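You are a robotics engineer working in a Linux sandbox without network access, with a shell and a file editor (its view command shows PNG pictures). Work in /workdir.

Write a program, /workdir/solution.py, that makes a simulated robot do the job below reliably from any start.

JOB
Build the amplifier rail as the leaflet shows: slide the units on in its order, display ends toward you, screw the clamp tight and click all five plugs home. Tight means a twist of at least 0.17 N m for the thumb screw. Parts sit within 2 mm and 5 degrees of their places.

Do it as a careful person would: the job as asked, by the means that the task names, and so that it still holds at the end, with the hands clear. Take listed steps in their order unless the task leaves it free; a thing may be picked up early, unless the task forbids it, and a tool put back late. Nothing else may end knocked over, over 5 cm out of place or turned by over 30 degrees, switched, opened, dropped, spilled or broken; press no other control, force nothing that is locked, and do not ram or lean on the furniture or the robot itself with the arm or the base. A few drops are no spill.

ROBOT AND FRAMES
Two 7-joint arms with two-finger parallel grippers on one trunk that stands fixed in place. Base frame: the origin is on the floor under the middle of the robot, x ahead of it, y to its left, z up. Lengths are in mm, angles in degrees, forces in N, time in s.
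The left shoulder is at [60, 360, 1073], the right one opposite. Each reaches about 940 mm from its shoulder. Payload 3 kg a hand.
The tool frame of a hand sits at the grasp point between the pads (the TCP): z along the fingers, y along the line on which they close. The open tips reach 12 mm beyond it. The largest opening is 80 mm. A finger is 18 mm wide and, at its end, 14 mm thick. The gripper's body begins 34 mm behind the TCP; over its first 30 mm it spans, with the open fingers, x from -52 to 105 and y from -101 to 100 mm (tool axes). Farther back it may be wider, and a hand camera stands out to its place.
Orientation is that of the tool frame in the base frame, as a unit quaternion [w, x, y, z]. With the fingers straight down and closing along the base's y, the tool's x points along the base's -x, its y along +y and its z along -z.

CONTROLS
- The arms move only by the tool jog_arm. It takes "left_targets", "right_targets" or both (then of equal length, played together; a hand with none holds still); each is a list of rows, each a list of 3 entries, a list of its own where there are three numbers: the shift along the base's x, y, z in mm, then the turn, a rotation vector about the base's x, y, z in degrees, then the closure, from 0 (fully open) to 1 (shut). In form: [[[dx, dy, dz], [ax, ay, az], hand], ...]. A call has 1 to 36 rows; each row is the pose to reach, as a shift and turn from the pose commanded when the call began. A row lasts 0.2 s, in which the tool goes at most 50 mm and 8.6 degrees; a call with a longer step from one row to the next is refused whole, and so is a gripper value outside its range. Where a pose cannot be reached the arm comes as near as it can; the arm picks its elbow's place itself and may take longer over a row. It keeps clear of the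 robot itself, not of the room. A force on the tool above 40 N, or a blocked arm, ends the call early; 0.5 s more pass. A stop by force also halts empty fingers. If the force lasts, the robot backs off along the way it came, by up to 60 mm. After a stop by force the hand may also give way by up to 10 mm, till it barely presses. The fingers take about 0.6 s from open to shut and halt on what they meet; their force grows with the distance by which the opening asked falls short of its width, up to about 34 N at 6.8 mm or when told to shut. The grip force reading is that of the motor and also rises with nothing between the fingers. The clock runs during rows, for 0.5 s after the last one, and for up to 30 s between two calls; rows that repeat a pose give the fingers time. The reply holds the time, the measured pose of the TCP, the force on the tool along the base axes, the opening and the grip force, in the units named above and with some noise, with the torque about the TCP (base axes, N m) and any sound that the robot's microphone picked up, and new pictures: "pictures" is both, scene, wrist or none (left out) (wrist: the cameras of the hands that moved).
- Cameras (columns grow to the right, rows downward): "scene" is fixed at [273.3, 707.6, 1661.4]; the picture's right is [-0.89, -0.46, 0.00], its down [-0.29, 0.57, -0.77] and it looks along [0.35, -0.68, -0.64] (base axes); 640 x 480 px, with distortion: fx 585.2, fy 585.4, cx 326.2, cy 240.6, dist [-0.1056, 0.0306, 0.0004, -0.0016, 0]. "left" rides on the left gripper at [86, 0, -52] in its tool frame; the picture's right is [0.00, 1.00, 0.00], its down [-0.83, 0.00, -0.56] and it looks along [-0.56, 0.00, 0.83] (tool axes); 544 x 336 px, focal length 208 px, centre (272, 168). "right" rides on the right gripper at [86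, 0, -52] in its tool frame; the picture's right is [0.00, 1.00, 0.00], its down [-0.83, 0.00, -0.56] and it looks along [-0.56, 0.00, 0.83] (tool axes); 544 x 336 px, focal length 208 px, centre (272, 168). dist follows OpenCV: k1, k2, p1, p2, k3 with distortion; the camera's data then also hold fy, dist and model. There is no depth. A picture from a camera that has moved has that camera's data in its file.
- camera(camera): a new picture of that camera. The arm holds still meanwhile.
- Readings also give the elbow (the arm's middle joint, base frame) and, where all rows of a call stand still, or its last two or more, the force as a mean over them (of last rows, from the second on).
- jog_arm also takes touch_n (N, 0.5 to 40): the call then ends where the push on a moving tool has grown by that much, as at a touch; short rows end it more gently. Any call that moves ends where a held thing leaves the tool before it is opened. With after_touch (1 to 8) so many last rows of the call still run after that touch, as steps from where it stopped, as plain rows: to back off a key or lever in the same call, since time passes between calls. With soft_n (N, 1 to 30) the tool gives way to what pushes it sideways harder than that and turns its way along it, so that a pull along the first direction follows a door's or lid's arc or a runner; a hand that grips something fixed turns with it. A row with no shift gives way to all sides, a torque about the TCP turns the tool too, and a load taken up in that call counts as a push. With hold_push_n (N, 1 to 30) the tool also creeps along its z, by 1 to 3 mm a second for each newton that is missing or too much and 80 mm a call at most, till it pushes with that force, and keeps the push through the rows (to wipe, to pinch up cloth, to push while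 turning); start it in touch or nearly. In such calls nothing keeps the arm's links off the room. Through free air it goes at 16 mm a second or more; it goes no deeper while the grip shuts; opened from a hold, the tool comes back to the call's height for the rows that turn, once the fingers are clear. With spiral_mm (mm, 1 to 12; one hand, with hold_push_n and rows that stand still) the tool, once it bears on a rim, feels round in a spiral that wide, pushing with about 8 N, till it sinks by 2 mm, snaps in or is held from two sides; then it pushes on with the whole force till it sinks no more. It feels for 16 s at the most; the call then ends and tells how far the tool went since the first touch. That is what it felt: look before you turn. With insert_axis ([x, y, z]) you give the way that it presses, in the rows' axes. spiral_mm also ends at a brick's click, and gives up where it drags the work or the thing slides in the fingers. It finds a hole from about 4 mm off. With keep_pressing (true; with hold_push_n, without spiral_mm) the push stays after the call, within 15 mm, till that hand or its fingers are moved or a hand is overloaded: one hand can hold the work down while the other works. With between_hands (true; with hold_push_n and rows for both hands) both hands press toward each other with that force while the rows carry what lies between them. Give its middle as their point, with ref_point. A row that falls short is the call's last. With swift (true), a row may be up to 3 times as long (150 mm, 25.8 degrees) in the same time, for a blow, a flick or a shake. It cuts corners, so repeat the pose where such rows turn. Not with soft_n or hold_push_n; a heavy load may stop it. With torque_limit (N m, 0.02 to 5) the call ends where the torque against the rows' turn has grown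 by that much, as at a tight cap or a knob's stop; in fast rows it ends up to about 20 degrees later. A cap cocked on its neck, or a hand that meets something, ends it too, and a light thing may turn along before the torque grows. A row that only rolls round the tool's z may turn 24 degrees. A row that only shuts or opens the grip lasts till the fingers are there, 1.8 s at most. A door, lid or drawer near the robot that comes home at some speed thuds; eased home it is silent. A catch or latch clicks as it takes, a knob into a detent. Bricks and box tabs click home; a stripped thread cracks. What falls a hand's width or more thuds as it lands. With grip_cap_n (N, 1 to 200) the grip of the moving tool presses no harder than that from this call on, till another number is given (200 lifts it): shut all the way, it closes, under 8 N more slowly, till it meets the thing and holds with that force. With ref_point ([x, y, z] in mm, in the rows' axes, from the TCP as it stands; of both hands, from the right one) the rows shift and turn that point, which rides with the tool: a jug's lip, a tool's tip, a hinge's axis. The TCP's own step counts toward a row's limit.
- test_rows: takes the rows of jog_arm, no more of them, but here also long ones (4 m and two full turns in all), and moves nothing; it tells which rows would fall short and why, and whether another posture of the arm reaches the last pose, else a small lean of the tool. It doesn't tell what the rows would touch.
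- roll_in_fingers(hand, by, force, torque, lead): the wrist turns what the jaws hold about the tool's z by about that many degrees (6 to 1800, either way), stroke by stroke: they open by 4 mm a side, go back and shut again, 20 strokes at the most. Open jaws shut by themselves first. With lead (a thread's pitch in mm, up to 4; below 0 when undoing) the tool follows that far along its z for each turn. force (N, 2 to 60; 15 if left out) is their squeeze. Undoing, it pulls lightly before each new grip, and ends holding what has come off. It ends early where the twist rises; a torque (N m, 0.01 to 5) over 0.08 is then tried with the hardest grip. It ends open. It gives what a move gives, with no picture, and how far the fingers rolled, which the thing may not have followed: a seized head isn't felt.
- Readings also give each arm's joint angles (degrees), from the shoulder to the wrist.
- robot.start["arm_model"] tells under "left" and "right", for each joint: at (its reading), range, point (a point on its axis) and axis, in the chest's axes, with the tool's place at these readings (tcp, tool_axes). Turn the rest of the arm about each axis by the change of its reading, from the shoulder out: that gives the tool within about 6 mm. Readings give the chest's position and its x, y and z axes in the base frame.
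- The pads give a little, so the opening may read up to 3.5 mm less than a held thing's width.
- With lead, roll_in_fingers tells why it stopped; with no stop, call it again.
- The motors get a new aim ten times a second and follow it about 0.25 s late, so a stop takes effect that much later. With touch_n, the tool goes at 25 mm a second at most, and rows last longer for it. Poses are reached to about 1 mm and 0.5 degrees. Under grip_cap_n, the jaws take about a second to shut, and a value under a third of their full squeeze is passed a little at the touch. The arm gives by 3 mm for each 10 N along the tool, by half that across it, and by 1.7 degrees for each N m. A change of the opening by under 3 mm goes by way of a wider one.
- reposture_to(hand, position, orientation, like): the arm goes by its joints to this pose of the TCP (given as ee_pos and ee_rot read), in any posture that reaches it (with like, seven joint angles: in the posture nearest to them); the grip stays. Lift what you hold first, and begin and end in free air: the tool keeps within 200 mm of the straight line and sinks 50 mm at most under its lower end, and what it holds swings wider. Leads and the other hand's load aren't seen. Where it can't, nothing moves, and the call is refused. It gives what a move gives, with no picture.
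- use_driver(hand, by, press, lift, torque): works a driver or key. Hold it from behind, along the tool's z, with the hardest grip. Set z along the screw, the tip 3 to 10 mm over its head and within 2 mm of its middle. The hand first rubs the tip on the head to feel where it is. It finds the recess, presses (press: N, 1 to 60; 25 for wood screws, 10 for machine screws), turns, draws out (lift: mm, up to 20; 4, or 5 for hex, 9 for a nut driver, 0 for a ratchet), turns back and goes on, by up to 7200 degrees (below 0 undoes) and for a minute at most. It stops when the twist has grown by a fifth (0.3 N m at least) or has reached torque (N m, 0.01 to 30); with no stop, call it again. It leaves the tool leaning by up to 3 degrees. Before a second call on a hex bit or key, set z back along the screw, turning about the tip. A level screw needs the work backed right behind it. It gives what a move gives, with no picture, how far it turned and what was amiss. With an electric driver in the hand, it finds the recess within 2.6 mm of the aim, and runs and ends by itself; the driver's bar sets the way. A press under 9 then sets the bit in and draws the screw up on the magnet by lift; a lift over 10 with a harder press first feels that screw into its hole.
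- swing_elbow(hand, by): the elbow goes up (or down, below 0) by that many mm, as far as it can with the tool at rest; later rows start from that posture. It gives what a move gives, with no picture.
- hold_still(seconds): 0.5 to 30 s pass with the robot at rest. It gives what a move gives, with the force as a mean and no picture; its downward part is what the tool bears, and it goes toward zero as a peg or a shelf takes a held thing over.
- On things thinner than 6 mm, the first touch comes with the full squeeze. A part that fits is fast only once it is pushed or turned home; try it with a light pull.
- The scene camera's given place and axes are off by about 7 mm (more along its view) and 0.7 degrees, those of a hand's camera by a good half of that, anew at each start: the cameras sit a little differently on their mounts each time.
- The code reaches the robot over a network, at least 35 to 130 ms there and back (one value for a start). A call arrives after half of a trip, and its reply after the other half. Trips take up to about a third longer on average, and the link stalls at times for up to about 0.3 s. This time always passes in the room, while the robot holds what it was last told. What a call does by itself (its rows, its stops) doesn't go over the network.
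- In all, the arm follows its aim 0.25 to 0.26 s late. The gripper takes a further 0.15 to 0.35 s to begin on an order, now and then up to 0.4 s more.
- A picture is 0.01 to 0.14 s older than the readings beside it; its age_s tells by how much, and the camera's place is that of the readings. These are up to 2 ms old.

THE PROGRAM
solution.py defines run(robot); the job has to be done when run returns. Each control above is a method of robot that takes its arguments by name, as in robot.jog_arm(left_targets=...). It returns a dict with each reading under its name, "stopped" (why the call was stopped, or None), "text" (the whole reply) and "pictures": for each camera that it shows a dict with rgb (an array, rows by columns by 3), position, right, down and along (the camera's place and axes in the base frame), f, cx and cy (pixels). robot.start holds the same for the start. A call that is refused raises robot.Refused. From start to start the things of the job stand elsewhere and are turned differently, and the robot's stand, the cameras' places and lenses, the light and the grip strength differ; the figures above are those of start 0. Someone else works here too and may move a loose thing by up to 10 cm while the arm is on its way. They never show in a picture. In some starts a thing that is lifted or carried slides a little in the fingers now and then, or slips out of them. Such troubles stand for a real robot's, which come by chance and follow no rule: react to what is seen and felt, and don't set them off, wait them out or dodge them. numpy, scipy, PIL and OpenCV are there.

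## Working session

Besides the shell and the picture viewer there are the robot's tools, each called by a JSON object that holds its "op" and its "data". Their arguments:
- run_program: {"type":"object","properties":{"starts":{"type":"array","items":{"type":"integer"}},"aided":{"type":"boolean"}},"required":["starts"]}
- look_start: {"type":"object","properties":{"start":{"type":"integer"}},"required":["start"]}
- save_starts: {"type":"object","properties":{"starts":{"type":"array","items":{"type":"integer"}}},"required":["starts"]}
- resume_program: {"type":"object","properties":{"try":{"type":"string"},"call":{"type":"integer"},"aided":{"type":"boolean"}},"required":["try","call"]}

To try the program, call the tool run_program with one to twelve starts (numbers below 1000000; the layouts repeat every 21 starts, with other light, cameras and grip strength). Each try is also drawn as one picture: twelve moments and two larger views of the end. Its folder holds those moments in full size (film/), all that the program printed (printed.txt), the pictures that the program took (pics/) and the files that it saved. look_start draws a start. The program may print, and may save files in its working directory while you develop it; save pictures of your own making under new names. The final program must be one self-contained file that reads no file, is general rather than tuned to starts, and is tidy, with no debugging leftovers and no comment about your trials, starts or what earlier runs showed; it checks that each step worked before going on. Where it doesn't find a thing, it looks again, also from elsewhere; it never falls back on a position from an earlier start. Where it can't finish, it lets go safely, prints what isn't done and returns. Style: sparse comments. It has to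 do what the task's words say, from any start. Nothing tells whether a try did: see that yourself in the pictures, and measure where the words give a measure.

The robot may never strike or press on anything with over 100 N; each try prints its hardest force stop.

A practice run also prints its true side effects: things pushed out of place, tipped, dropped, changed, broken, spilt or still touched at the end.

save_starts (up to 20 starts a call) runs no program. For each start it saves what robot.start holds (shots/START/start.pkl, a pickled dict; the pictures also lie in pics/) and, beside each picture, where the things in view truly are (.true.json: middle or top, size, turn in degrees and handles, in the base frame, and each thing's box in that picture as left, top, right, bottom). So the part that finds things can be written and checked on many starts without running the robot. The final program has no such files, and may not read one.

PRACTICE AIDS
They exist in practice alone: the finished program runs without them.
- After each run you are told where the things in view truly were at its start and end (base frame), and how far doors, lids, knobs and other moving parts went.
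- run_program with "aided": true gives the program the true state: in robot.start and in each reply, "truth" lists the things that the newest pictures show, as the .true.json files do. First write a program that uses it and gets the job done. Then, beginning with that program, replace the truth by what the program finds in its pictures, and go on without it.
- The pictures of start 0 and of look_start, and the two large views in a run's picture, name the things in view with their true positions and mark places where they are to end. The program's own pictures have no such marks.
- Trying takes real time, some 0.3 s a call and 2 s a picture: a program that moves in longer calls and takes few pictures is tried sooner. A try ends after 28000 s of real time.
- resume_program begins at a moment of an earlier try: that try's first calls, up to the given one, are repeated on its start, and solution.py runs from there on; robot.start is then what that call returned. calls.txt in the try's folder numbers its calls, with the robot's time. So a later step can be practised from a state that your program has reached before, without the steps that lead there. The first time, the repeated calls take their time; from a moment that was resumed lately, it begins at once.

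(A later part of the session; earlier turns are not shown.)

```bash
cd /workdir; cat src/e_arm.py src/f_plan.py
```

```text
# ---------------------------------------------------------------- arms

class Trouble(Exception):
    """A step did not go as planned; the part, if one is given, has to be looked for again."""

    def __init__(self, text, part=None):
        super().__init__(text)
        self.part = part


def pointing(yaw, lean=(0, 0, 0)):
    return turn(lean, 1) @ turn(Z, yaw) @ DOWN


def pad_axes(R):
    """Level along the pads, across them, and up along them."""
    level = unit(np.cross(R[:, 1], Z))
    return np.array([level, R[:, 1], np.cross(level, R[:, 1])]).T


def raised(tool, mm):
    return tool.moved(mm * pad_axes(tool.R)[:, 2])


class Arm:
    def __init__(self, robot, side):
        self.robot, self.side, self.sign = robot, side, 1 if side == "left" else -1
        self.model, self.chest = robot.start["arm_model"][side], np.array(robot.start["chest position"])
        self.shoulder, self.axes = self.chest + self.model["point"][0], unit(np.array(self.model["axis"]))
        self.mount, self.closure = np.zeros(6), 0.0
        self.load = self.hold = None
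        self.clicked = False
        self.take(robot.start)
        self.aim = self.pose
        self.lens = self.pose.inv() * camera_pose(robot.start["pictures"][side])
        self.home = Pose([350, 500, 1000] if side == "left" else [600, -350, 940], DOWN)

    def take(self, reply):
        read = {key[len(self.side) + 1:]: value for key, value in reply.items() if key.startswith(self.side)}
        self.pose = Pose(read["ee_pos"], Rotation.from_quat(np.roll(read["ee_rot"], -1)).as_matrix())
        self.force, self.opening = np.array(read["contact_force"]), read["grip_width"]
        self.joints, self.elbow = np.array(read["joint angles"]), np.array(read["elbow"])
        self.text = reply["text"]
        sounds = "".join(line for line in self.text.splitlines() if "heard" in line)
        self.clicked |= "snap" in sounds or "click" in sounds
        return reply.get("stopped")

    def neutral(self, point):
        """The hand's yaw there with the last joint in the middle of its range."""
        return heading(point - self.shoulder) - 45 * self.sign

    def stance(self, pose):
        """The fingers' lean, and their yaw counted within the last joint's range."""
        down = pose.R[:, 2]
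        lean = unit(np.cross(-Z, down) + 1e-12) * angle(-Z, down)
        middle = self.neutral(pose.p)
        off = (heading(turn(lean, -1) @ -pose.R[:, 0]) - middle + 180) % 360 - 180
        return lean, middle + off, off

    def wrist(self, pose):
        return pose(88 * unit(pose.local(self.shoulder) * [1, 1, 0]) - 207 * Z)

    def stretch(self, pose):
        return np.linalg.norm(self.wrist(pose) - self.shoulder)

    def reaches(self, pose):
        return pose.R[2, 2] < -0.5 and 250 < self.stretch(pose) < 714 and abs(self.stance(pose)[2]) < 158

    def chain(self, joints):
        """The tool's pose, the joints' places and how the tool follows each joint."""
        link, places, axes = Pose(self.chest), [], []
        turns = turn(self.axes * (joints - self.model["at"])[:, None], 1)
        for point, axis, R in zip(np.array(self.model["point"]), self.axes, turns):
            places.append(link(point))
            axes.append(link.R @ axis)
            link = link * Pose(point - R @ point, R)
        tool = link * Pose(self.model["tcp"], np.transpose(self.model["tool_axes"]))
        return tool, np.array(places), np.hstack([np.radians(np.cross(axes, tool.p - places)), axes]).T

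    def follow(self, joints, pose):
        """The joints after a short step to the pose: the arm takes the smallest change."""
        for _ in range(2):
            tool, _, J = self.chain(joints)
            joints = joints + J.T @ np.linalg.solve(J @ J.T + 0.003 * np.eye(6), np.r_[pose.p - tool.p, rotvec(pose.R @ tool.R.T)])
        return joints

    def within(self, joints):
        low, high = np.transpose(self.model["range"])
        return ((low + 3 < joints) & (joints < high - 3)).all()

    def doubt(self, before, joints):
        """How far the elbow may stray from its forecast in a step; it does where two joints line up."""
        if joints[1] < 22 and abs(joints[2]) > 45:
            return 30.0
        if abs(joints[5]) < 15 or np.abs(joints - before).max() > 30:
            return 2 + 0.35 * np.linalg.norm(self.chain(joints)[1][3] - self.chain(before)[1][3])
        return 0.0

    def swivel(self, joints, degrees):
        """The joints with the elbow swung in toward the trunk and the tool where it was."""
        tool = self.chain(joints)[0]
        for _ in range(abs(degrees) // 5):
            idle = np.linalg.svd(self.chain(joints)[2])[2][-1]
            joints = self.follow(joints + 5 * idle * np.sign(idle[2] * self.sign * degrees), tool)
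        return joints

    def links(self, joints, doubt=0.0):
        """The elbow and the forearm as balls, each with the room that it needs."""
        elbow, wrist = self.chain(joints)[1][3:5]
        return [(Thing("arm", DOT, Pose(elbow + k * (wrist - elbow))), (68 if k else 125) + doubt * (1 - 0.8 * k))
                for k in (0, 0.25, 0.5, 0.75, 1)]

    def pieces(self, pose, opening):
        """The pieces of the hand, each with the room that it needs."""
        hand = [(Thing("hand", HAND, pose), 2), (Thing("hand", CAMERA, pose * CAMERA_PLACE), 2)]
        wrist = [(Thing("arm", DOT, Pose(p)), 62) for p in (pose(-160 * Z), pose(-220 * Z), self.wrist(pose))]
        return [(finger, 0) for finger in fingers(pose, opening)] + hand + wrist

    def bulk(self, pose):
        """The pieces of the hand as it is, with its load."""
        return self.pieces(pose, self.opening) + ([(self.load.at(pose * self.hold.pose.inv()), 0)] if self.load else [])

    def steps(self, poses, mm=45.0, degrees=8.0, start=None):
        out = [start or self.aim]
        for goal in poses:
            a = out[-1]
            (lean0, yaw0, _), (lean1, yaw1, _) = self.stance(a), self.stance(goal)
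            swing = np.hypot(np.linalg.norm(lean1 - lean0), yaw1 - yaw0) * 1.05
            count = int(max(1, np.ceil(np.linalg.norm(goal.p - a.p) / mm), np.ceil(swing / degrees)))
            for k in np.arange(1, count + 1) / count:
                R = pointing(yaw0 + k * (yaw1 - yaw0), lean0 + k * (lean1 - lean0))
                out.append(Pose(a.p + k * (goal.p - a.p), R))
        return out[1:]

    def rows(self, poses):
        rows = [[(p.p - self.aim.p).tolist(), rotvec(p.R @ self.aim.R.T).tolist(), self.closure] for p in poses]
        return {f"{self.side}_targets": rows}

    def move(self, *poses, mm=45.0, degrees=8.0, rest=0, **options):
        """Goes through the poses; tells why it was stopped, if it was."""
        steps = self.steps(poses, mm, degrees)
        steps += steps[-1:] * rest
        while steps:
            count = 1 + sum(1 for _ in itertools.takewhile(lambda p: p.apart(self.aim)[1] < 160, steps[1:36]))
            stopped = self.take(self.robot.jog_arm(**self.rows(steps[:count]), **options))
            self.aim, steps = steps[count - 1], steps[count:]
            if stopped or "hold_push_n" in options or max(self.pose.apart(self.aim)) > 10:
                self.aim = self.pose
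                return stopped or "the arm fell short"
        return None

    def go(self, *poses, **options):
        stopped = self.move(*poses, **options)
        if stopped:
            raise Trouble(stopped)

    def true(self, pose):
        """The aim that leads to the pose if the arm stays as far off its aim as it is now."""
        return Pose(pose.p + self.aim.p - self.pose.p, pose.R @ self.pose.R.T @ self.aim.R)

    def settle(self, pose):
        self.go(self.true(pose), mm=5, rest=1, touch_n=6)
        for _ in range(2):
            if self.pose.apart(pose)[0] > 0.4:
                self.go(self.true(pose), rest=1)

    def grip(self, opening):
        self.closure = float(np.clip(1 - opening / 80, 0, 1))
        self.move(self.aim, rest=2)

    def holding(self):
        return bool(self.load) and self.closure == 1 and -4.5 < self.opening - self.hold.width < 1.5

    def load_pose(self):
        return self.pose * self.hold.pose.inv()

    def loaded(self, part, grip, joints):
        """The arm as it would be with the part in its fingers."""
        arm = copy.copy(self)
        arm.aim, arm.joints, arm.opening = part.pose * grip.pose, joints, grip.width
        arm.load, arm.hold = part, grip
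        return arm

    def tuck(self, degrees):
        like = self.swivel(self.joints, degrees).tolist()
        turned = np.roll(Rotation.from_matrix(self.aim.R).as_quat(), 1).tolist()
        self.take(self.robot.reposture_to(hand=self.side, position=self.aim.p.tolist(), orientation=turned, like=like))
        self.aim = self.pose

    def roll(self, degrees, torque, lead):
        """Turns a screw's head in strokes; tells whether it reached the torque."""
        self.take(self.robot.roll_in_fingers(hand=self.side, by=float(degrees), force=60, torque=torque, lead=lead))
        self.aim, self.closure = self.pose, 1 - self.opening / 80
        return "rose to the torque" in self.text

    def look(self):
        picture = self.robot.camera(camera=self.side)["pictures"][self.side]
        self.pose = camera_pose(picture) * self.lens.inv()
        return View(picture, self.mount, self.pose, self.opening)


# ---------------------------------------------------------------- room and grips

EXTRA_ROOM = {"leaflet": 8, "walls": 12}
MARGINS = (3, 1.5, 0.5)
LEANS = [0] + [side * lean for lean in (15, 22, 30, 35, 40, 45, 50, 55) for side in (-1, 1)]
PAD = grid(np.linspace(-8, 8, 9), [0], np.linspace(-5.5, 11, 9))
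HULL = np.vstack([FINGER_TIP.corners * [1, 0, 1], HAND.corners, CAMERA_PLACE(CAMERA.corners)])


def in_the_way(pieces, things, margin, caution=1.0):
    """The first of the things that leaves one of the pieces too little room."""
    middles = np.array([piece.middle for piece, _ in pieces])
    radii, rooms = np.array([(piece.shape.radius, room + margin) for piece, room in pieces]).T
    for thing in things:
        needs = rooms + caution * EXTRA_ROOM.get(thing.name, 0)
        for i in np.flatnonzero(thing.shape.depth(thing.pose.local(middles)) - radii < needs):
            if gap(pieces[i][0], thing, needs[i] + 1) < needs[i]:
                return thing
    return None


def fits(arm, tool, opening, things, margin):
    """Tells whether the hand can come down and stand there, with that margin to its sides."""
    stages = [(3, margin), (0, min(margin, 0.5))] + [(12, min(margin, 0.5)), (25, min(margin, 0.5))] * int(abs(tool.R[2, 1]) > 0.05)
    caution = np.clip(0.7 * margin, 0, 1)
    return arm.reaches(tool) and not any(
        in_the_way(arm.pieces(raised(tool, mm), opening), things, room, caution) for mm, room in stages)


def headroom(R, pedestal=0.0):
    """How high over a level surface the tool has to stay when it is turned like this."""
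    return (np.where(np.arange(len(HULL)) < 8, 1.3, 4.0 - pedestal) - HULL @ R[2]).max()


class Grip:
    """The tool's pose in a part's frame and the width between the pads. A rough grip may turn the part as it shuts."""

    def __init__(self, pose, width, rough=False):
        self.pose, self.width, self.rough = pose, width, rough

    def opening(self, margin):
        return min(80.0, self.width + 2 * max(margin, 1 + self.rough) + 3)

    def fits(self, arm, pose, things, margin):
        """Tells whether there is room for the open hand, and the pads shut on nothing else."""
        tool = pose * self.pose
        return (fits(arm, tool, self.opening(margin), things, margin)
                and not in_the_way([(finger, 0) for finger in fingers(tool, self.width - 1)], things, min(margin, 0.5), 0))


def blocks(part):
    """The blocks of a part that pads can pinch, with the axes to close along."""
    lo, hi = part.shape.lo[0], part.shape.hi[0]
    if part.name == "screw":
        boxes = [((-3, -12, 44), (3, 12, 58), [1]), ((-3, -6, 22), (3, 6, 42), [1])]
    elif "plug" in part.name:
        boxes = [(lo, hi, [0, 1, 2]), (part.shape.lo[1], [*part.shape.hi[1, :2], hi[2]], [2])]
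    else:
        boxes = [(lo, hi, [0, 1]), ((lo[0], -6, SLOT), (hi[0], 6, hi[2]), [2]),
                 (lo, (hi[0], -17.5, hi[2]), [2]), ((lo[0], 17.5, 0), hi, [2])]
    return [(np.array(lo), np.array(hi), axes) for lo, hi, axes in boxes]


def grips(part):
    """All ways to pinch the part where it lies, the safest first."""
    out, base = [], part.pose(part.shape.points)[:, 2].min()
    for lo, hi, axes in blocks(part):
        middle, half = part.pose((lo + hi) / 2), (hi - lo) / 2
        centre = part.shape.middle if part.name in SLIDERS else (lo + hi) / 2
        for axis in axes:
            closing = part.pose.R[:, axis]
            if abs(closing[2]) > 0.65:
                continue
            along = unit(np.cross(closing, Z))
            up = np.cross(along, closing)
            shifts = np.linspace(-1, 1, 9) * (np.abs(along @ part.pose.R) @ half + 7)
            for lean, side in itertools.product(LEANS, (1, -1)):
                down = turn(closing, lean) @ -up
                R = np.array([np.cross(side * closing, down), side * closing, down]).T
                lowest = max(3.0, (base + headroom(R) - middle[2]) / up[2])
                spots = middle + grid(shifts, lowest + np.array([0, 3, 7, 12])) @ [along, up]
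                pads = part.pose.local(spots[:, None] + PAD @ R.T)
                touch = ((pads > lo) & (pads < hi)).all(2)
                for spot, pad, on in zip(spots, pads, touch):
                    if on.sum() >= 12:
                        lever = np.linalg.norm(pad[on].mean(0) - centre)
                        cost = 25 / on.sum() + lever / 20 + (lean / 45) ** 2
                        out.append((cost, Grip(part.pose.inv() * Pose(spot, R), 2 * half[axis])))
    return [grip for _, grip in sorted(out, key=lambda pair: pair[0]) if clears(grip, part)]


def rough_grips(part):
    """Grips on the part's middle from any side, whichever way it is turned."""
    out, points = [], part.pose(part.shape.points) - part.middle
    low, high = points[:, 2].min(), points[:, 2].max()
    turns, back = turn(np.arange(0, 360, 5)[:, None] * Z, 1), part.pose.inv()
    for aside, rise, lean in itertools.product((0, 2.5, -2.5, 5, -5), (0, 8), LEANS[:-2]):
        R = turn(Y, lean) @ DOWN
        height, pad = max(low + headroom(R), high - 20) + rise, PAD @ R.T
        pad = pad[pad[:, 2] + height < high]
        for yaw in turns if len(pad) >= 14 and (lean == 0 or abs(aside) < 4) else ():
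            tool = Pose(yaw @ [aside - pad[:, 0].mean(), 0, height], yaw @ R)
            x, y, z = tool.local(points).T
            width = 2 * np.abs(y[(np.abs(x) < 12) & (z < 14)]).max(initial=0)
            if 5 < width < 73 and z.min() > -30:
                cost = width / 12 + abs(aside) / 3 + rise / 10 + (lean / 35) ** 2
                out.append((cost, Grip(back * tool.moved(part.middle), width, True)))
    return [grip for _, grip in sorted(out, key=lambda pair: pair[0])]


def clears(grip, part):
    """Tells whether the part stays out of the hand's body and, where it is wider than the grip, of the fingers."""
    points = grip.pose.local(part.shape.points)
    between = (np.abs(points[:, 0]) < 11) & (points[:, 2] < 13)
    return points[:, 2].min() > -30 and np.abs(points[between, 1]).max(initial=0) < grip.width / 2 + 0.5


EFFORTS = [(3, grips), (1.5, grips), (1.5, rough_grips), (0.5, grips), (0.5, rough_grips), (0, rough_grips)]


def mounting_grips(name):
    """The grips with which a part can be put in its place."""
    if name == "screw":
        ways = [([-3.4, 0, 51.7], lean) for lean in (-34, -28)]
    elif "plug" in name:
        ways = [([x, 0, 23.3 + abs(lean) / 7], lean) for lean in (0, -10, 10) for x in (-5, 5)]
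    elif name == "clamp":
        ways = [([x, 0, 17], lean) for lean in (0, -10, 10) for x in (-5, 5)]
    else:
        ways = [([0 if name == "gateway" else 5, 0, 27], lean) for lean in (0, 10)]
    width = SHAPES[name].size[1]
    return [Grip(Pose(spot, turn(Y, lean) @ pointing(yaw)), width) for spot, lean in ways for yaw in (180, 0)]


def askew(name, R):
    """How far a part is turned out of the rest from which it gets mounted."""
    return angle(R[2], rests(name)[0][2])


class Place:
    """Where a part belongs in the rail's frame, and the straight way by which it gets there."""

    def __init__(self, name, x, base):
        self.name, self.base = name, base
        if name in SLIDERS:
            self.home, self.out, self.length = np.array([x, 0, SEAT]), X, SET_ON - x
        elif name == "screw":
            self.home, self.out, self.length = np.array([x, 0, 12.6]), Z, 22.4
        else:
            self.home, self.out, self.length = np.array([x, SOCKET, SEAT + 36 - TONGUE]), Z, TONGUE
        self.yaws = range(0, 360, 30) if name == "screw" else (0, 180) if "plug" in name or name == "clamp" else (0,)
        self.released = 6.4 if name == "screw" else 0

    def pose(self, out=0.0, yaw=0.0):
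        return Pose(self.home + out * self.out, turn(Z, yaw))

    def __str__(self):
        return f"{self.name} in the {self.base}" if self.base != "rail" else f"{self.name} on the rail"


SEAT, SET_ON, BOARD_TOP = FLANGE - SLOT, 146.0, 26.0
PLACES = ([Place(name, x, "rail") for name, x in SLIDERS.items()] + [Place("screw", BOSS, "clamp")]
          + [Place("white plug", x, name) for name, x in reversed(SLIDERS.items()) if "amplifier" in name]
          + [Place("green plug", SLIDERS["gateway"], "gateway")])
```

```bash
cd /workdir; cat src/g_bench.py
```

```text
# ---------------------------------------------------------------- the bench

# Where each hand looks from, in the rail's frame: x, y and yaw.
TOUR = {
    "right": [(120, 10, 240), (340, -40, 230), (300, -140, 70), (420, -70, 100), (440, 70, 90), (300, 50, 30), (60, -120, 60)],
    "left": [(-30, -130, 70), (-120, -20, -10), (-200, -60, -80), (-230, 40, 70), (-200, -130, 100), (-70, -90, 140)],
}
OPEN_AIR = [((-150, -150, 130), (400, 20, 300)), ((0, -150, 130), (300, -60, 300)), ((80, -90, 200), (200, -50, 300))]
SWING = 35


class Bench:
    """What is known about the things on the bench, and the moves that find out more."""

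    def __init__(self, robot):
        self.robot, self.left, self.right = robot, Arm(robot, "left"), Arm(robot, "right")
        self.rail, self.room, self.fittings, self.mounted, self.loose = None, [], [], [], []
        self.chance = np.random.default_rng(0)

    @property
    def things(self):
        return self.fittings + self.mounted + self.loose

    def beside(self, part):
        return [thing for thing in self.things if thing is not part]

    def around(self, part=None):
        return self.beside(part) + self.room

    def missing(self):
        known = self.mounted + self.loose + [arm.load for arm in (self.left, self.right) if arm.load]
        return list((Counter(PARTS) - Counter(thing.name for thing in known)).elements())

    # moving

    @property
    def tall(self):
        return [thing for thing in self.around() if thing.name in ("leaflet", "walls")]

    def postures(self, arm, joints):
        """The joints with the elbow swung in or out by more and more steps, while the arm stays clear."""
        yield 0, joints
        last = {1: joints, -1: joints}
        for count, side in itertools.product((1, 2, 3), (1, -1)):
            if side in last:
                last[side] = arm.swivel(last[side], side * SWING)
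                if arm.within(last[side]) and not in_the_way(arm.links(last[side]), self.tall, -15):
                    yield side * count, last[side]
                else:
                    del last[side]

    def swing_for(self, arm, first, steps):
        """How often the elbow has to be swung in for the arm to pass the steps, and the joints after them."""
        things = self.tall + self.room[:1]
        for swing, joints in self.postures(arm, first):
            doubt = 0
            for pose in steps:
                before, joints = joints, arm.follow(joints, pose)
                doubt = min(250, doubt + arm.doubt(before, joints))
                if not arm.within(joints) or in_the_way(arm.links(joints, doubt), things, 0):
                    break
            else:
                return swing, joints
        return None

    def hand_passes(self, arm, steps, caution):
        tall = self.tall
        return not any(arm.stretch(pose) > 716 or in_the_way(arm.bulk(pose), tall, 0, caution) for pose in steps)

    def route(self, arm, goal, onward=()):
        """A way up over everything and across that keeps off the leaflet and the walls, and the joints at its end."""
        tops = [thing.pose(thing.shape.corners)[:, 2].max() for thing in self.things if thing.name != "leaflet"]
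        hull = np.vstack([HULL, arm.hold.pose.local(arm.load.shape.corners)]) if arm.load else HULL
        hang = max(-(hull @ pose.R[2]).min() for pose in arm.steps([goal], 1000, 15) + [arm.aim])
        height = max(tops + [TABLE + 80]) + (25 if arm.load else 12) + hang
        up, over = (Pose([*pose.p[:2], max(height, pose.p[2])], pose.R) for pose in (arm.aim, goal))
        down = arm.steps([goal, *onward], 40, 10, over)
        if not self.hand_passes(arm, down, 0):
            return None
        first, ways = functools.reduce(arm.follow, arm.steps([up]), arm.joints), [[up, over]]
        for lo, hi in OPEN_AIR if self.rail else ():
            inner = [Pose(self.rail.pose(np.clip(self.rail.pose.local(end.p), lo, hi)), end.R) for end in (up, over)]
            ways.append([up, *inner, over])
        for way in ways:
            legs, passage = [arm.steps([end], 40, 10, start) for start, end in zip(way, way[1:])], (0, first)
            if self.hand_passes(arm, sum(legs, []), 0.6):
                for leg in legs + [down]:
                    passage = passage and self.swing_for(arm, passage[1], leg)
                if passage:
                    return way, passage[1]
        return None

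    def low_way(self, arm, way, end, onward):
        """The way let down to a little over the things, so that the load has not far to fall; None if the arm minds."""
        steps, things, heights = arm.steps(way, 25, 8, way[0]), self.around(), []
        for pose in steps:
            falls = itertools.takewhile(lambda mm: not in_the_way(arm.bulk(pose.moved(-mm * Z)), things, 26), range(7, 99, 7))
            heights.append(pose.p[2] - max(falls, default=0))
        heights[0], heights[-1] = max(heights[0], arm.aim.p[2]), max(heights[-1], end.p[2])
        apart = np.abs(np.arange(len(steps)) - np.arange(len(steps))[:, None])
        heights = (heights - 10 * np.maximum(apart - 1, 0)).max(1)
        low = [Pose([*pose.p[:2], height], pose.R) for pose, height in zip(steps, heights)]
        passage = self.hand_passes(arm, low, 0) and self.swing_for(arm, arm.joints, arm.steps(low + onward, 40, 10))
        return low if passage and passage[0] == 0 else None

    def prepare(self, arm, leg):
        """Swings the elbow to where the next leg of the way needs it."""
        passage = self.swing_for(arm, arm.joints, arm.steps(leg, 40, 10))
        if not passage:
            raise Trouble("no free way for the elbow")
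        if passage[0]:
            arm.go(arm.aim.moved(15 * Z))
        for _ in range(abs(passage[0])):
            arm.tuck(SWING * np.sign(passage[0]))

    def travel(self, arm, goal, short=0.0, onward=(), opening=None):
        """Goes to the goal, or stays that much above it."""
        other = self.left if arm is self.right else self.right
        if goal is not arm.home and other.aim.apart(other.home)[0] > 40:
            self.travel(other, other.home)
        route = self.route(arm, goal, onward)
        if not route:
            raise Trouble("no free way for the arm")
        (up, *across), pace, end = route[0], 30 if arm.load else 45, goal.moved(short * Z)
        low = arm.load and self.low_way(arm, route[0], end, [goal, *onward])
        if low:
            arm.go(*low, mm=pace, rest=1)
            across = []
        elif max(up.apart(arm.aim)) > 1:
            arm.go(up, mm=pace)
        arm.closure = 1 - opening / 80 if opening else arm.closure
        for pose in across:
            if max(pose.apart(arm.aim)) > 1:
                self.prepare(arm, [pose])
                arm.go(pose, mm=pace, rest=1)
        self.prepare(arm, [goal, *onward])
        among, drop = end.p[2] < TABLE + 140, arm.aim.p[2] - end.p[2]
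        if among and drop > 70:
            arm.go(end.moved(50 * Z), mm=pace, rest=1)
        if among:
            arm.go(end, mm=5, rest=1, touch_n=8)
        elif abs(drop) > 1 or opening and arm.opening < opening - 3:
            arm.go(end, mm=pace, rest=2)

    # looking

    def look(self, arm):
        view = arm.look()
        bare = grid(np.arange(-310, 590, 8), np.arange(-210, 200, 8), [0.2])
        bare = self.rail.pose(bare) if self.rail else grid(np.arange(560, 850, 8), np.arange(-500, 200, 8), [TABLE])
        bare = bare[view.shows(bare)]
        bare = bare[view.shows(bare, self.things)]
        if len(bare) >= 20:
            paint(view, view.project(bare))
        if self.rail:
            ground = self.rail.pose.local(view.ground())
            view.on_bench = ((ground > BENCH.lo + 6) & (ground < BENCH.hi - 6))[..., :2].all(2)
        return view

    def look_from(self, arm, pose, jitter=0.0):
        pose = Pose(pose.p + self.chance.uniform(-jitter, jitter, 3), turn(Z, self.chance.uniform(-jitter, jitter)) @ pose.R)
        while arm.stretch(pose) > 700:
            pose = pose.moved(10 * unit((arm.shoulder - pose.p) * [1, 1, 0]))
        if not self.route(arm, pose):
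            return []
        self.travel(arm, pose, opening=80)
        return [self.look(arm)]

    def tour(self, arm, jitter=0.0):
        poses = [self.rail.pose * Pose([x, y, 160], pointing(yaw)) for x, y, yaw in TOUR[arm.side]]
        return [view for pose in poses for view in self.look_from(arm, pose, jitter)]

    def views_of(self, target, count=3, height=150):
        """Pictures of a spot from different sides."""
        arm = self.right if self.rail.pose.local(target)[0] > -110 else self.left
        options, yaws, views = [], [], []
        for yaw in np.arange(0, 360, 30) + self.chance.uniform(0, 30):
            for back in range(0, 300, 25):
                inward = unit((arm.shoulder - target) * [1, 1, 0] + 400 * arm.sign * -Y)
                pose = Pose(np.r_[target[:2], TABLE + height] + back * inward, pointing(yaw))
                x, y, z = (pose * arm.lens).local(target)
                if abs(x) < 0.9 * z and -0.55 * z < y < 0.4 * z and fits(arm, pose, 80, self.around(), 10):
                    options.append((back, arm.stance(pose)[1], pose))
                    break

        def drawback(option):
            back, yaw, _ = option
            return back + sum(max(0, 80 - abs(yaw - used)) * 3 for used in yaws) + 0.2 * abs(yaw - arm.stance(arm.aim)[1])

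        while options and len(views) < count:
            _, yaw, pose = options.pop(np.argmin([drawback(option) for option in options]))
            views += self.look_from(arm, pose)
            yaws.append(yaw)
        return views

    # finding

    def find_rail(self, jitter):
        self.rail, self.right.mount[:] = None, 0
        self.travel(self.left, self.left.home)
        poses = [Pose([x, y, TABLE + 165], pointing(yaw)) for x, y, yaw in ((600, -220, 0), (690, -70, -70), (690, -180, 80))]
        views = [view for pose in poses for view in self.look_from(self.right, pose, jitter)]
        for spot in spots_for("rail", views, ((560, 950), (-500, 200)), [])[:5]:
            rail = search_at("rail", spot, views, [])
            if rail and calibrate(rail, views) > CLEAR:
                self.rail, self.fittings, self.right.home = rail, [rail], rail.pose * Pose([350, -90, 190], pointing(90))
                self.room = [Thing("bench", BENCH, rail.pose), Thing("walls", WALLS, rail.pose)]
                return views
            self.right.mount[:] = 0
        raise Trouble("the rail was not found")

    def survey(self, jitter):
        views = self.find_rail(jitter) + self.tour(self.right, jitter)
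        fit([self.rail], views, reaches=(3, 2, 2, 1.5, 1.5, 1, 1), mounts=[self.right.mount])
        more = self.tour(self.left, jitter)
        with_rail = [view for view in more if view.inside(view.project(self.rail.middle))]
        if len(with_rail) < 2 or calibrate(self.rail.at(self.rail.pose), with_rail) < PLAUSIBLE:
            raise Trouble("the left camera does not show the rail")
        views += more
        self.fittings.append(find_leaflet(self.rail, views))
        board = find("board", views, self.area(), self.fittings)
        if not board or self.fittings[-1].support < 0.25:
            raise Trouble("the leaflet or the plug board was not found")
        self.fittings.append(board)
        self.take_stock(views, self.area())
        if self.missing():
            self.look_all_over(15)

    def area(self, middle=None, radius=150):
        corners = self.rail.pose(grid([BENCH.lo[0, 0], BENCH.hi[0, 0]], [BENCH.lo[0, 1], 230], [0]))
        lo, hi = corners.min(0) + 10, corners.max(0) - 10
        if middle is not None:
            lo, hi = np.maximum(lo, middle - radius), np.minimum(hi, middle + radius)
        return np.c_[lo, hi][:2]

    def follow_board(self, views):
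        board = self.fittings[-1]
        near, seen = best_views(board.middle, views, []), board.at(board.pose)
        if len(near) > 1:
            fit([seen], near, self.beside(board), (3, 2, 1.5))
            if rate(seen, near) < CERTAIN:
                seen = max(seen, search_at("board", board.middle, near, self.fittings[:-1]) or seen, key=lambda s: s.quality)
            if seen.quality > CLEAR:
                board.pose = seen.pose

    def take_stock(self, views, area):
        """Forgets the loose parts that the pictures do not bear out, and looks for the missing ones."""
        self.follow_board(views)
        doubted = []
        for part in self.loose[:]:
            others = self.beside(part)
            near = best_views(part.middle, views, others)
            if len(near) > 1 and (np.abs(part.middle[:2] - area.mean(1)) < np.ptp(area, axis=1) / 2).all():
                again = part.at(part.pose)
                fit([again], near, others, (3, 2, 1.5))
                if rate(again, near) < 0.9:
                    self.loose.remove(part)
                    doubted += [again] * int(again.quality > 0.6)
        for name in self.missing():
            found = [part for part in doubted if part.name == name and possible(part, self.things)]
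            found += filter(None, [find(name, views, area, self.things)])
            if found:
                self.loose.append(max(found, key=lambda part: part.quality))

    def locate(self, part):
        """Looks anew for a part around where it was last known; gives the pictures."""
        self.loose = [other for other in self.loose if other is not part]
        views = self.views_of(part.middle)
        self.take_stock(views, self.area(part.middle))
        return views

    def look_all_over(self, jitter):
        self.take_stock(self.tour(self.right, jitter) + self.tour(self.left, jitter), self.area())

    def look_for(self, name):
        for jitter in (10, 25):
            if name in self.missing():
                self.look_all_over(jitter)
```

```bash
cd /workdir; cat src/h_handle.py
```

```text
# ---------------------------------------------------------------- handling loose parts

HOVER, PATIENCE = 45, 15


class Handler(Bench):
    """Plans how to take parts, and moves them to where they can be taken for mounting."""

    def __init__(self, robot):
        super().__init__(robot)
        self.todo = list(PLACES)

    @property
    def lane(self):
        return Thing("lane", LANE, self.rail.pose)

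    def seat(self, place, out=0.0, yaw=0.0):
        return self.rail.pose * place.pose(out, yaw)

    def assembly(self, places):
        return [Thing(place.name, SHAPES[place.name], self.seat(place)) for place in places]

    # planning

    @functools.cache
    def ways_in(self, place):
        """The grips and yaws that leave the right hand room all along the way into the place."""
        arm, things = self.right, self.fittings + self.room + self.assembly(PLACES[:PLACES.index(place)])
        for margin in (2.5, 1):
            ways = []
            for grip in mounting_grips(place.name):
                ends = {yaw: [self.seat(place, out, yaw) for out in (place.released, place.length)] for yaw in place.yaws}
                yaws = [yaw for yaw in ends if all(
                    grip.fits(arm, pose, things, margin) and arm.stretch(pose * grip.pose) < 702 for pose in ends[yaw])]
                if yaws:
                    ways.append((grip, min(yaws, key=lambda yaw: abs(arm.stance(self.seat(place, 0, yaw) * grip.pose)[2]))))
            if ways:
                return sorted(ways, key=lambda way: abs(arm.stance(self.seat(place, 0, way[1]) * way[0].pose)[2]) > 100)
        return []

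    def lifted(self, arm, part, grip):
        """The arm as it would be after taking the part; None if it cannot get there."""
        tool = part.pose * grip.pose
        route = self.route(arm, raised(tool, HOVER), [tool])
        return route and arm.loaded(part, grip, route[1])

    def mounting(self, part, things, margin):
        """The grips and yaws with which the part can go from where it lies into its place."""
        place = next(place for place in self.todo if place.name == part.name)
        for grip, yaw in self.ways_in(place):
            loaded = grip.fits(self.right, part.pose, things, margin) and self.lifted(self.right, part, grip)
            if loaded and self.route(loaded, *self.way_in(place, yaw, grip)):
                yield grip, yaw

    def way_in(self, place, yaw, grip):
        mouth, end = (self.seat(place, out, yaw) * grip.pose for out in (place.length, place.released))
        return mouth, [end]

    def holds(self, part, ways, things, margin):
        """Gives a function that lists the arms and grips that can take the part and set it down in a rest."""
        things = sorted(things, key=lambda thing: 50 if thing.name == "bench" else gap(part, thing, 150))

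        @functools.cache
        def room_for(arm, grip):
            return grip.fits(arm, part.pose, things, margin)

        lifted = functools.cache(lambda arm, grip: self.lifted(arm, part, grip))

        def for_rest(rest, pedestal):
            tried, middle = set(), drop(part.shape, rest) - rest[2] @ part.shape.middle
            for grip in ways:
                R = rest @ grip.pose.R
                if R[2, 2] > -0.55 or abs(R[2, 1]) > 0.35 or grip.rough and rest[2] @ part.pose.R[2] < 0.7:
                    continue
                if middle + rest[2] @ grip.pose.p < headroom(R, pedestal - margin) - 0.01:
                    continue
                for arm in (self.right, self.left):
                    kind = (arm, *np.round(R.ravel(), 1))
                    if kind not in tried and room_for(arm, grip):
                        tried.add(kind)
                        if lifted(arm, grip):
                            yield arm, grip, lifted(arm, grip)

        return for_rest

    def spots(self, part, pedestal):
        """Where a part can be set down: on the plug board, or at the roomiest spots of the bench."""
        if pedestal:
            return self.fittings[-1].pose([[x, 0, pedestal] for x in (0, -30, 30)])
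        points, out = self.rail.pose(grid(np.arange(-240, 451, 15), np.arange(-150, 150, 15), [0])), []
        things = [thing for thing in self.around(part) + [self.lane] if thing.name != "bench"]
        room = np.min([thing.shape.depth(thing.pose.local(points + 12 * Z)) for thing in things], 0)
        far = np.maximum(np.linalg.norm((points - self.right.shoulder)[:, :2], axis=1) - 720, 0)
        for i in np.argsort(0.04 * np.linalg.norm(points - part.middle, axis=1) + 0.3 * far - np.minimum(room, 80)):
            if len(out) < 16 and all(np.linalg.norm(points[i] - spot) > 50 for spot in out):
                out.append(points[i])
        return out

    def landings(self, arm, part, grip, rest, spots, margin):
        """The part as it would lie where the hand can set it down in that rest."""
        things = self.around(part)
        for spot in spots:
            near = [thing for thing in things + [self.lane] if thing.shape.depth(thing.pose.local([spot]))[0] > 0.5]
            turns = [turn(Z, yaw) @ rest for yaw in range(0, 360, 20)]
            poses = [Pose(spot + drop(part.shape, R) * Z - R @ part.shape.middle, R) for R in turns]
            for pose in sorted(poses, key=lambda pose: abs(arm.stance(pose * grip.pose)[2])):
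                moved = Thing(part.name, part.shape, pose)
                if grip.fits(arm, pose, things, margin) and not in_the_way([(moved, 12)], near, 0):
                    yield moved

    def plan_shift(self, part, margin, ways):
        """An arm, a grip and a new pose from which the part is ready for mounting, or nearer to being so."""
        things, now = self.around(part), askew(part.name, part.pose.R)
        ranked = sorted(rests(part.name), key=lambda rest: askew(part.name, rest))
        spots = {pedestal: self.spots(part, pedestal) for pedestal in ((0,) if part.name == "screw" else (0, BOARD_TOP))}
        later, holds = things + [self.lane], self.holds(part, ways, things, margin)

        def ready(moved):
            return any(self.mounting(moved, later, MARGINS[0]))

        def turnable(moved):
            better = [rest for rest in ranked if askew(part.name, rest) < now - 30]
            then = self.holds(moved, grips(moved) if better else [], things, MARGINS[0])
            return not better or any(any(then(rest, max(spots))) for rest in better)

        for low, high, good in ((-1, 1, ready), (-1, now - 30, bool), (now - 30, now + 30, turnable)):
            deadline = time.process_time() + PATIENCE
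            for rest, pedestal in itertools.product(ranked, spots):
                if not low < askew(part.name, rest) < high or pedestal and askew(part.name, rest) > now - 30:
                    continue
                for arm, grip, loaded in itertools.islice(holds(rest, pedestal), 8):
                    landings = itertools.islice(self.landings(arm, part, grip, rest, spots[pedestal], margin), 60)
                    landings = itertools.takewhile(lambda _: time.process_time() < deadline, landings)
                    for moved in itertools.islice(filter(good, landings), 5):
                        if self.route(loaded, moved.pose * grip.pose):
                            return arm, grip, moved.pose
        return None

    # taking and setting down

    def hover(self, arm, part, grip, margin):
        """Opens the hand over the part and looks whether it still lies there."""
        tool = part.pose * grip.pose
        self.travel(arm, raised(tool, HOVER), onward=[tool], opening=grip.opening(margin))
        view = self.look(arm)
        seen = Thing(part.name, part.shape, part.pose, FLAT if part.slack is FLAT else slack([2, 2, 0.6], 2))
        fit([seen], [view], self.beside(part), (4, 3, 2, 2, 1.5, 1.5))
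        if rate(seen, [view]) > 0.6 and seen.pose.apart(part.pose)[0] < 5:
            part.pose = seen.pose
        elif not part.trusted:
            raise Trouble(f"the {part.name} is not where it was", part)
        part.trusted = False
        return seen, view

    def grasp(self, arm, part, grip):
        tool = part.pose * grip.pose
        arm.go(raised(tool, 28), mm=5, rest=1, touch_n=6)
        arm.settle(raised(tool, 24))
        if arm.move(arm.true(tool), mm=3, rest=1, touch_n=4) and arm.pose.apart(tool)[0] > 2:
            arm.move(raised(arm.aim, 30), mm=5)
            raise Trouble(f"the fingers met something by the {part.name}", part)
        arm.grip(0)
        width = np.clip(arm.opening + 1, 9, grip.width + 2) if grip.rough else grip.width
        arm.load, arm.hold = part, Grip(grip.pose * Pose(tool.local(arm.pose.p) * [1, 0, 1]), width, grip.rough)
        self.loose.remove(part)
        for other in self.loose:
            other.stuck &= gap(other, part, 150) == 150
        if not arm.holding():
            raise Trouble(f"the {part.name} is not between the fingers")

    def pick(self, arm, part, grip, margin):
        seen, view = self.hover(arm, part, grip, margin)
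        others = self.beside(part)
        if part.slack is FLAT and part.doubts < 2 and not grip.rough and best_twin(seen, [view], others, 0.06) is not seen:
            views = [view] + self.views_of(part.middle, 2)
            fit([seen], views, others)
            rate(seen, views)
            part.pose, part.doubts = best_twin(seen, views, others).pose, part.doubts + 1
            raise Trouble(f"the {part.name} may lie the other way round")
        self.grasp(arm, part, grip)
        arm.go(arm.aim.moved(15 * Z), mm=4, touch_n=10)

    def check_hold(self, arm):
        view, part = self.look(arm), arm.load
        if not arm.holding():
            raise Trouble(f"the {part.name} has left the fingers")
        found = find_held(part.at(arm.load_pose()), arm.pose, view, self.things)
        if found.support < 0.25:
            raise Trouble(f"the {part.name} does not sit right in the fingers")
        part.pose, part.support, arm.hold.pose = found.pose, found.support, found.pose.inv() * arm.pose
        return view

    def let_go(self, arm):
        part, part.pose = arm.load, arm.load_pose()
        arm.grip(arm.hold.opening(MARGINS[1]))
        arm.load = None
        arm.move(raised(arm.aim, 45), mm=8, rest=1)
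        return part

    def put_down(self, arm, pose):
        self.travel(arm, pose * arm.hold.pose, 28)
        if not arm.hold.rough:
            self.check_hold(arm)
        if not arm.hold.fits(arm, pose, self.around(), -1.5):
            raise Trouble(f"the {arm.load.name} has turned in the fingers")
        self.lower(arm, pose)

    def lower(self, arm, pose):
        """Sets the held part down by touch."""
        tool = pose * arm.hold.pose
        if not arm.move(arm.true(tool.moved(20 * Z)), arm.true(tool.moved(6 * Z)), mm=3, rest=1, touch_n=3):
            arm.move(arm.true(tool.moved(-12 * Z)), mm=1, touch_n=2)
        part = self.let_go(arm)
        self.loose.append(Thing(part.name, part.shape, Pose([*part.pose.p[:2], pose.p[2]], pose.R)))
        if arm.hold.rough:
            self.locate(self.loose[-1])
            self.look_for(part.name)

    def put_away(self, arm):
        """Sets the held part down at a free spot, as upright as the grip allows."""
        part, grip = arm.load, arm.hold
        level = [rest for rest in rests(part.name) if (rest @ grip.pose.R)[2, 2] < -0.5]
        for rest, height in itertools.product(sorted(level, key=lambda rest: askew(part.name, rest)), (0, 4, 10)):
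            spots = [spot + height * Z for spot in self.spots(part, 0)]
            for moved in itertools.islice(self.landings(arm, part, grip, rest, spots, MARGINS[-1]), 30):
                if self.route(arm, moved.pose * grip.pose):
                    self.travel(arm, moved.pose * grip.pose, 35)
                    return self.lower(arm, moved.pose.moved(-height * Z))
        raise Trouble(f"there is no room to put the {part.name} down")

    def shift(self, part, efforts=EFFORTS):
        """Moves the part to a better spot, if there is a way to."""
        for margin, ways in [] if part.stuck else efforts:
            plan = self.plan_shift(part, margin, ways(part))
            if plan:
                arm, grip, pose = plan
                self.pick(arm, part, grip, margin)
                self.put_down(arm, pose)
                return True
        part.stuck |= efforts[-1] == EFFORTS[-1]
        return False

    def blockers(self, part):
        """The loose parts without which a hand could take this one."""
        fixed, found = self.fittings + self.mounted + self.room, Counter()
        others = [other for other in self.loose if other is not part and gap(other, part, 150) < 150]
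        for grip, arm in itertools.product(grips(part) if others else (), (self.left, self.right)):
            if grip.fits(arm, part.pose, fixed, MARGINS[1]):
                found[in_the_way(arm.pieces(part.pose * grip.pose, grip.opening(MARGINS[1])), others, MARGINS[1])] += 1
        return [other for other, _ in found.most_common() if other]

    def free(self, part):
        return self.shift(part) or any(self.shift(other) for other in self.blockers(part))

    def clear_lane(self):
        """Moves away the parts that would be in the way of the assembly or hemmed in by it."""
        due, built = self.todo[0], self.assembly(self.todo)

        def hinders(part):
            room = gap(part, self.lane, 110)
            small = due.name in SLIDERS and part.name not in SLIDERS
            return room < 3 or small and room < 110 and not any(self.mounting(part, self.around(part) + built, MARGINS[0]))

        for _ in range(2):
            for part in sorted(self.loose, key=lambda part: gap(part, self.lane, 110)):
                if part in self.loose and not part.stuck and [part] != self.candidates(due)[:1] and hinders(part):
                    self.free(part)

    def candidates(self, place):
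        parts = [part for part in self.loose if part.name == place.name]
        return sorted(parts, key=lambda part: (part.stuck, gap(part, self.lane, 500)))

    def fetch(self, place):
        """Gets a part for the place into the right hand, and tells with which yaw it is to go in."""
        for _ in range(8):
            if not self.candidates(place):
                self.look_for(place.name)
            if not self.candidates(place):
                raise Trouble(f"no {place.name} was found")
            self.clear_lane()
            part = self.candidates(place)[0]
            for margin, ways in EFFORTS:
                for grip, yaw in self.mounting(part, self.around(part), margin):
                    self.pick(self.right, part, grip, margin)
                    return yaw
                if self.shift(part, [(margin, ways)]):
                    break
            else:
                if not self.free(part) and self.candidates(place)[0].stuck:
                    raise Trouble(f"the {part.name} cannot be gripped where it lies", part)
        raise Trouble(f"the {place.name} could not be made ready")
```

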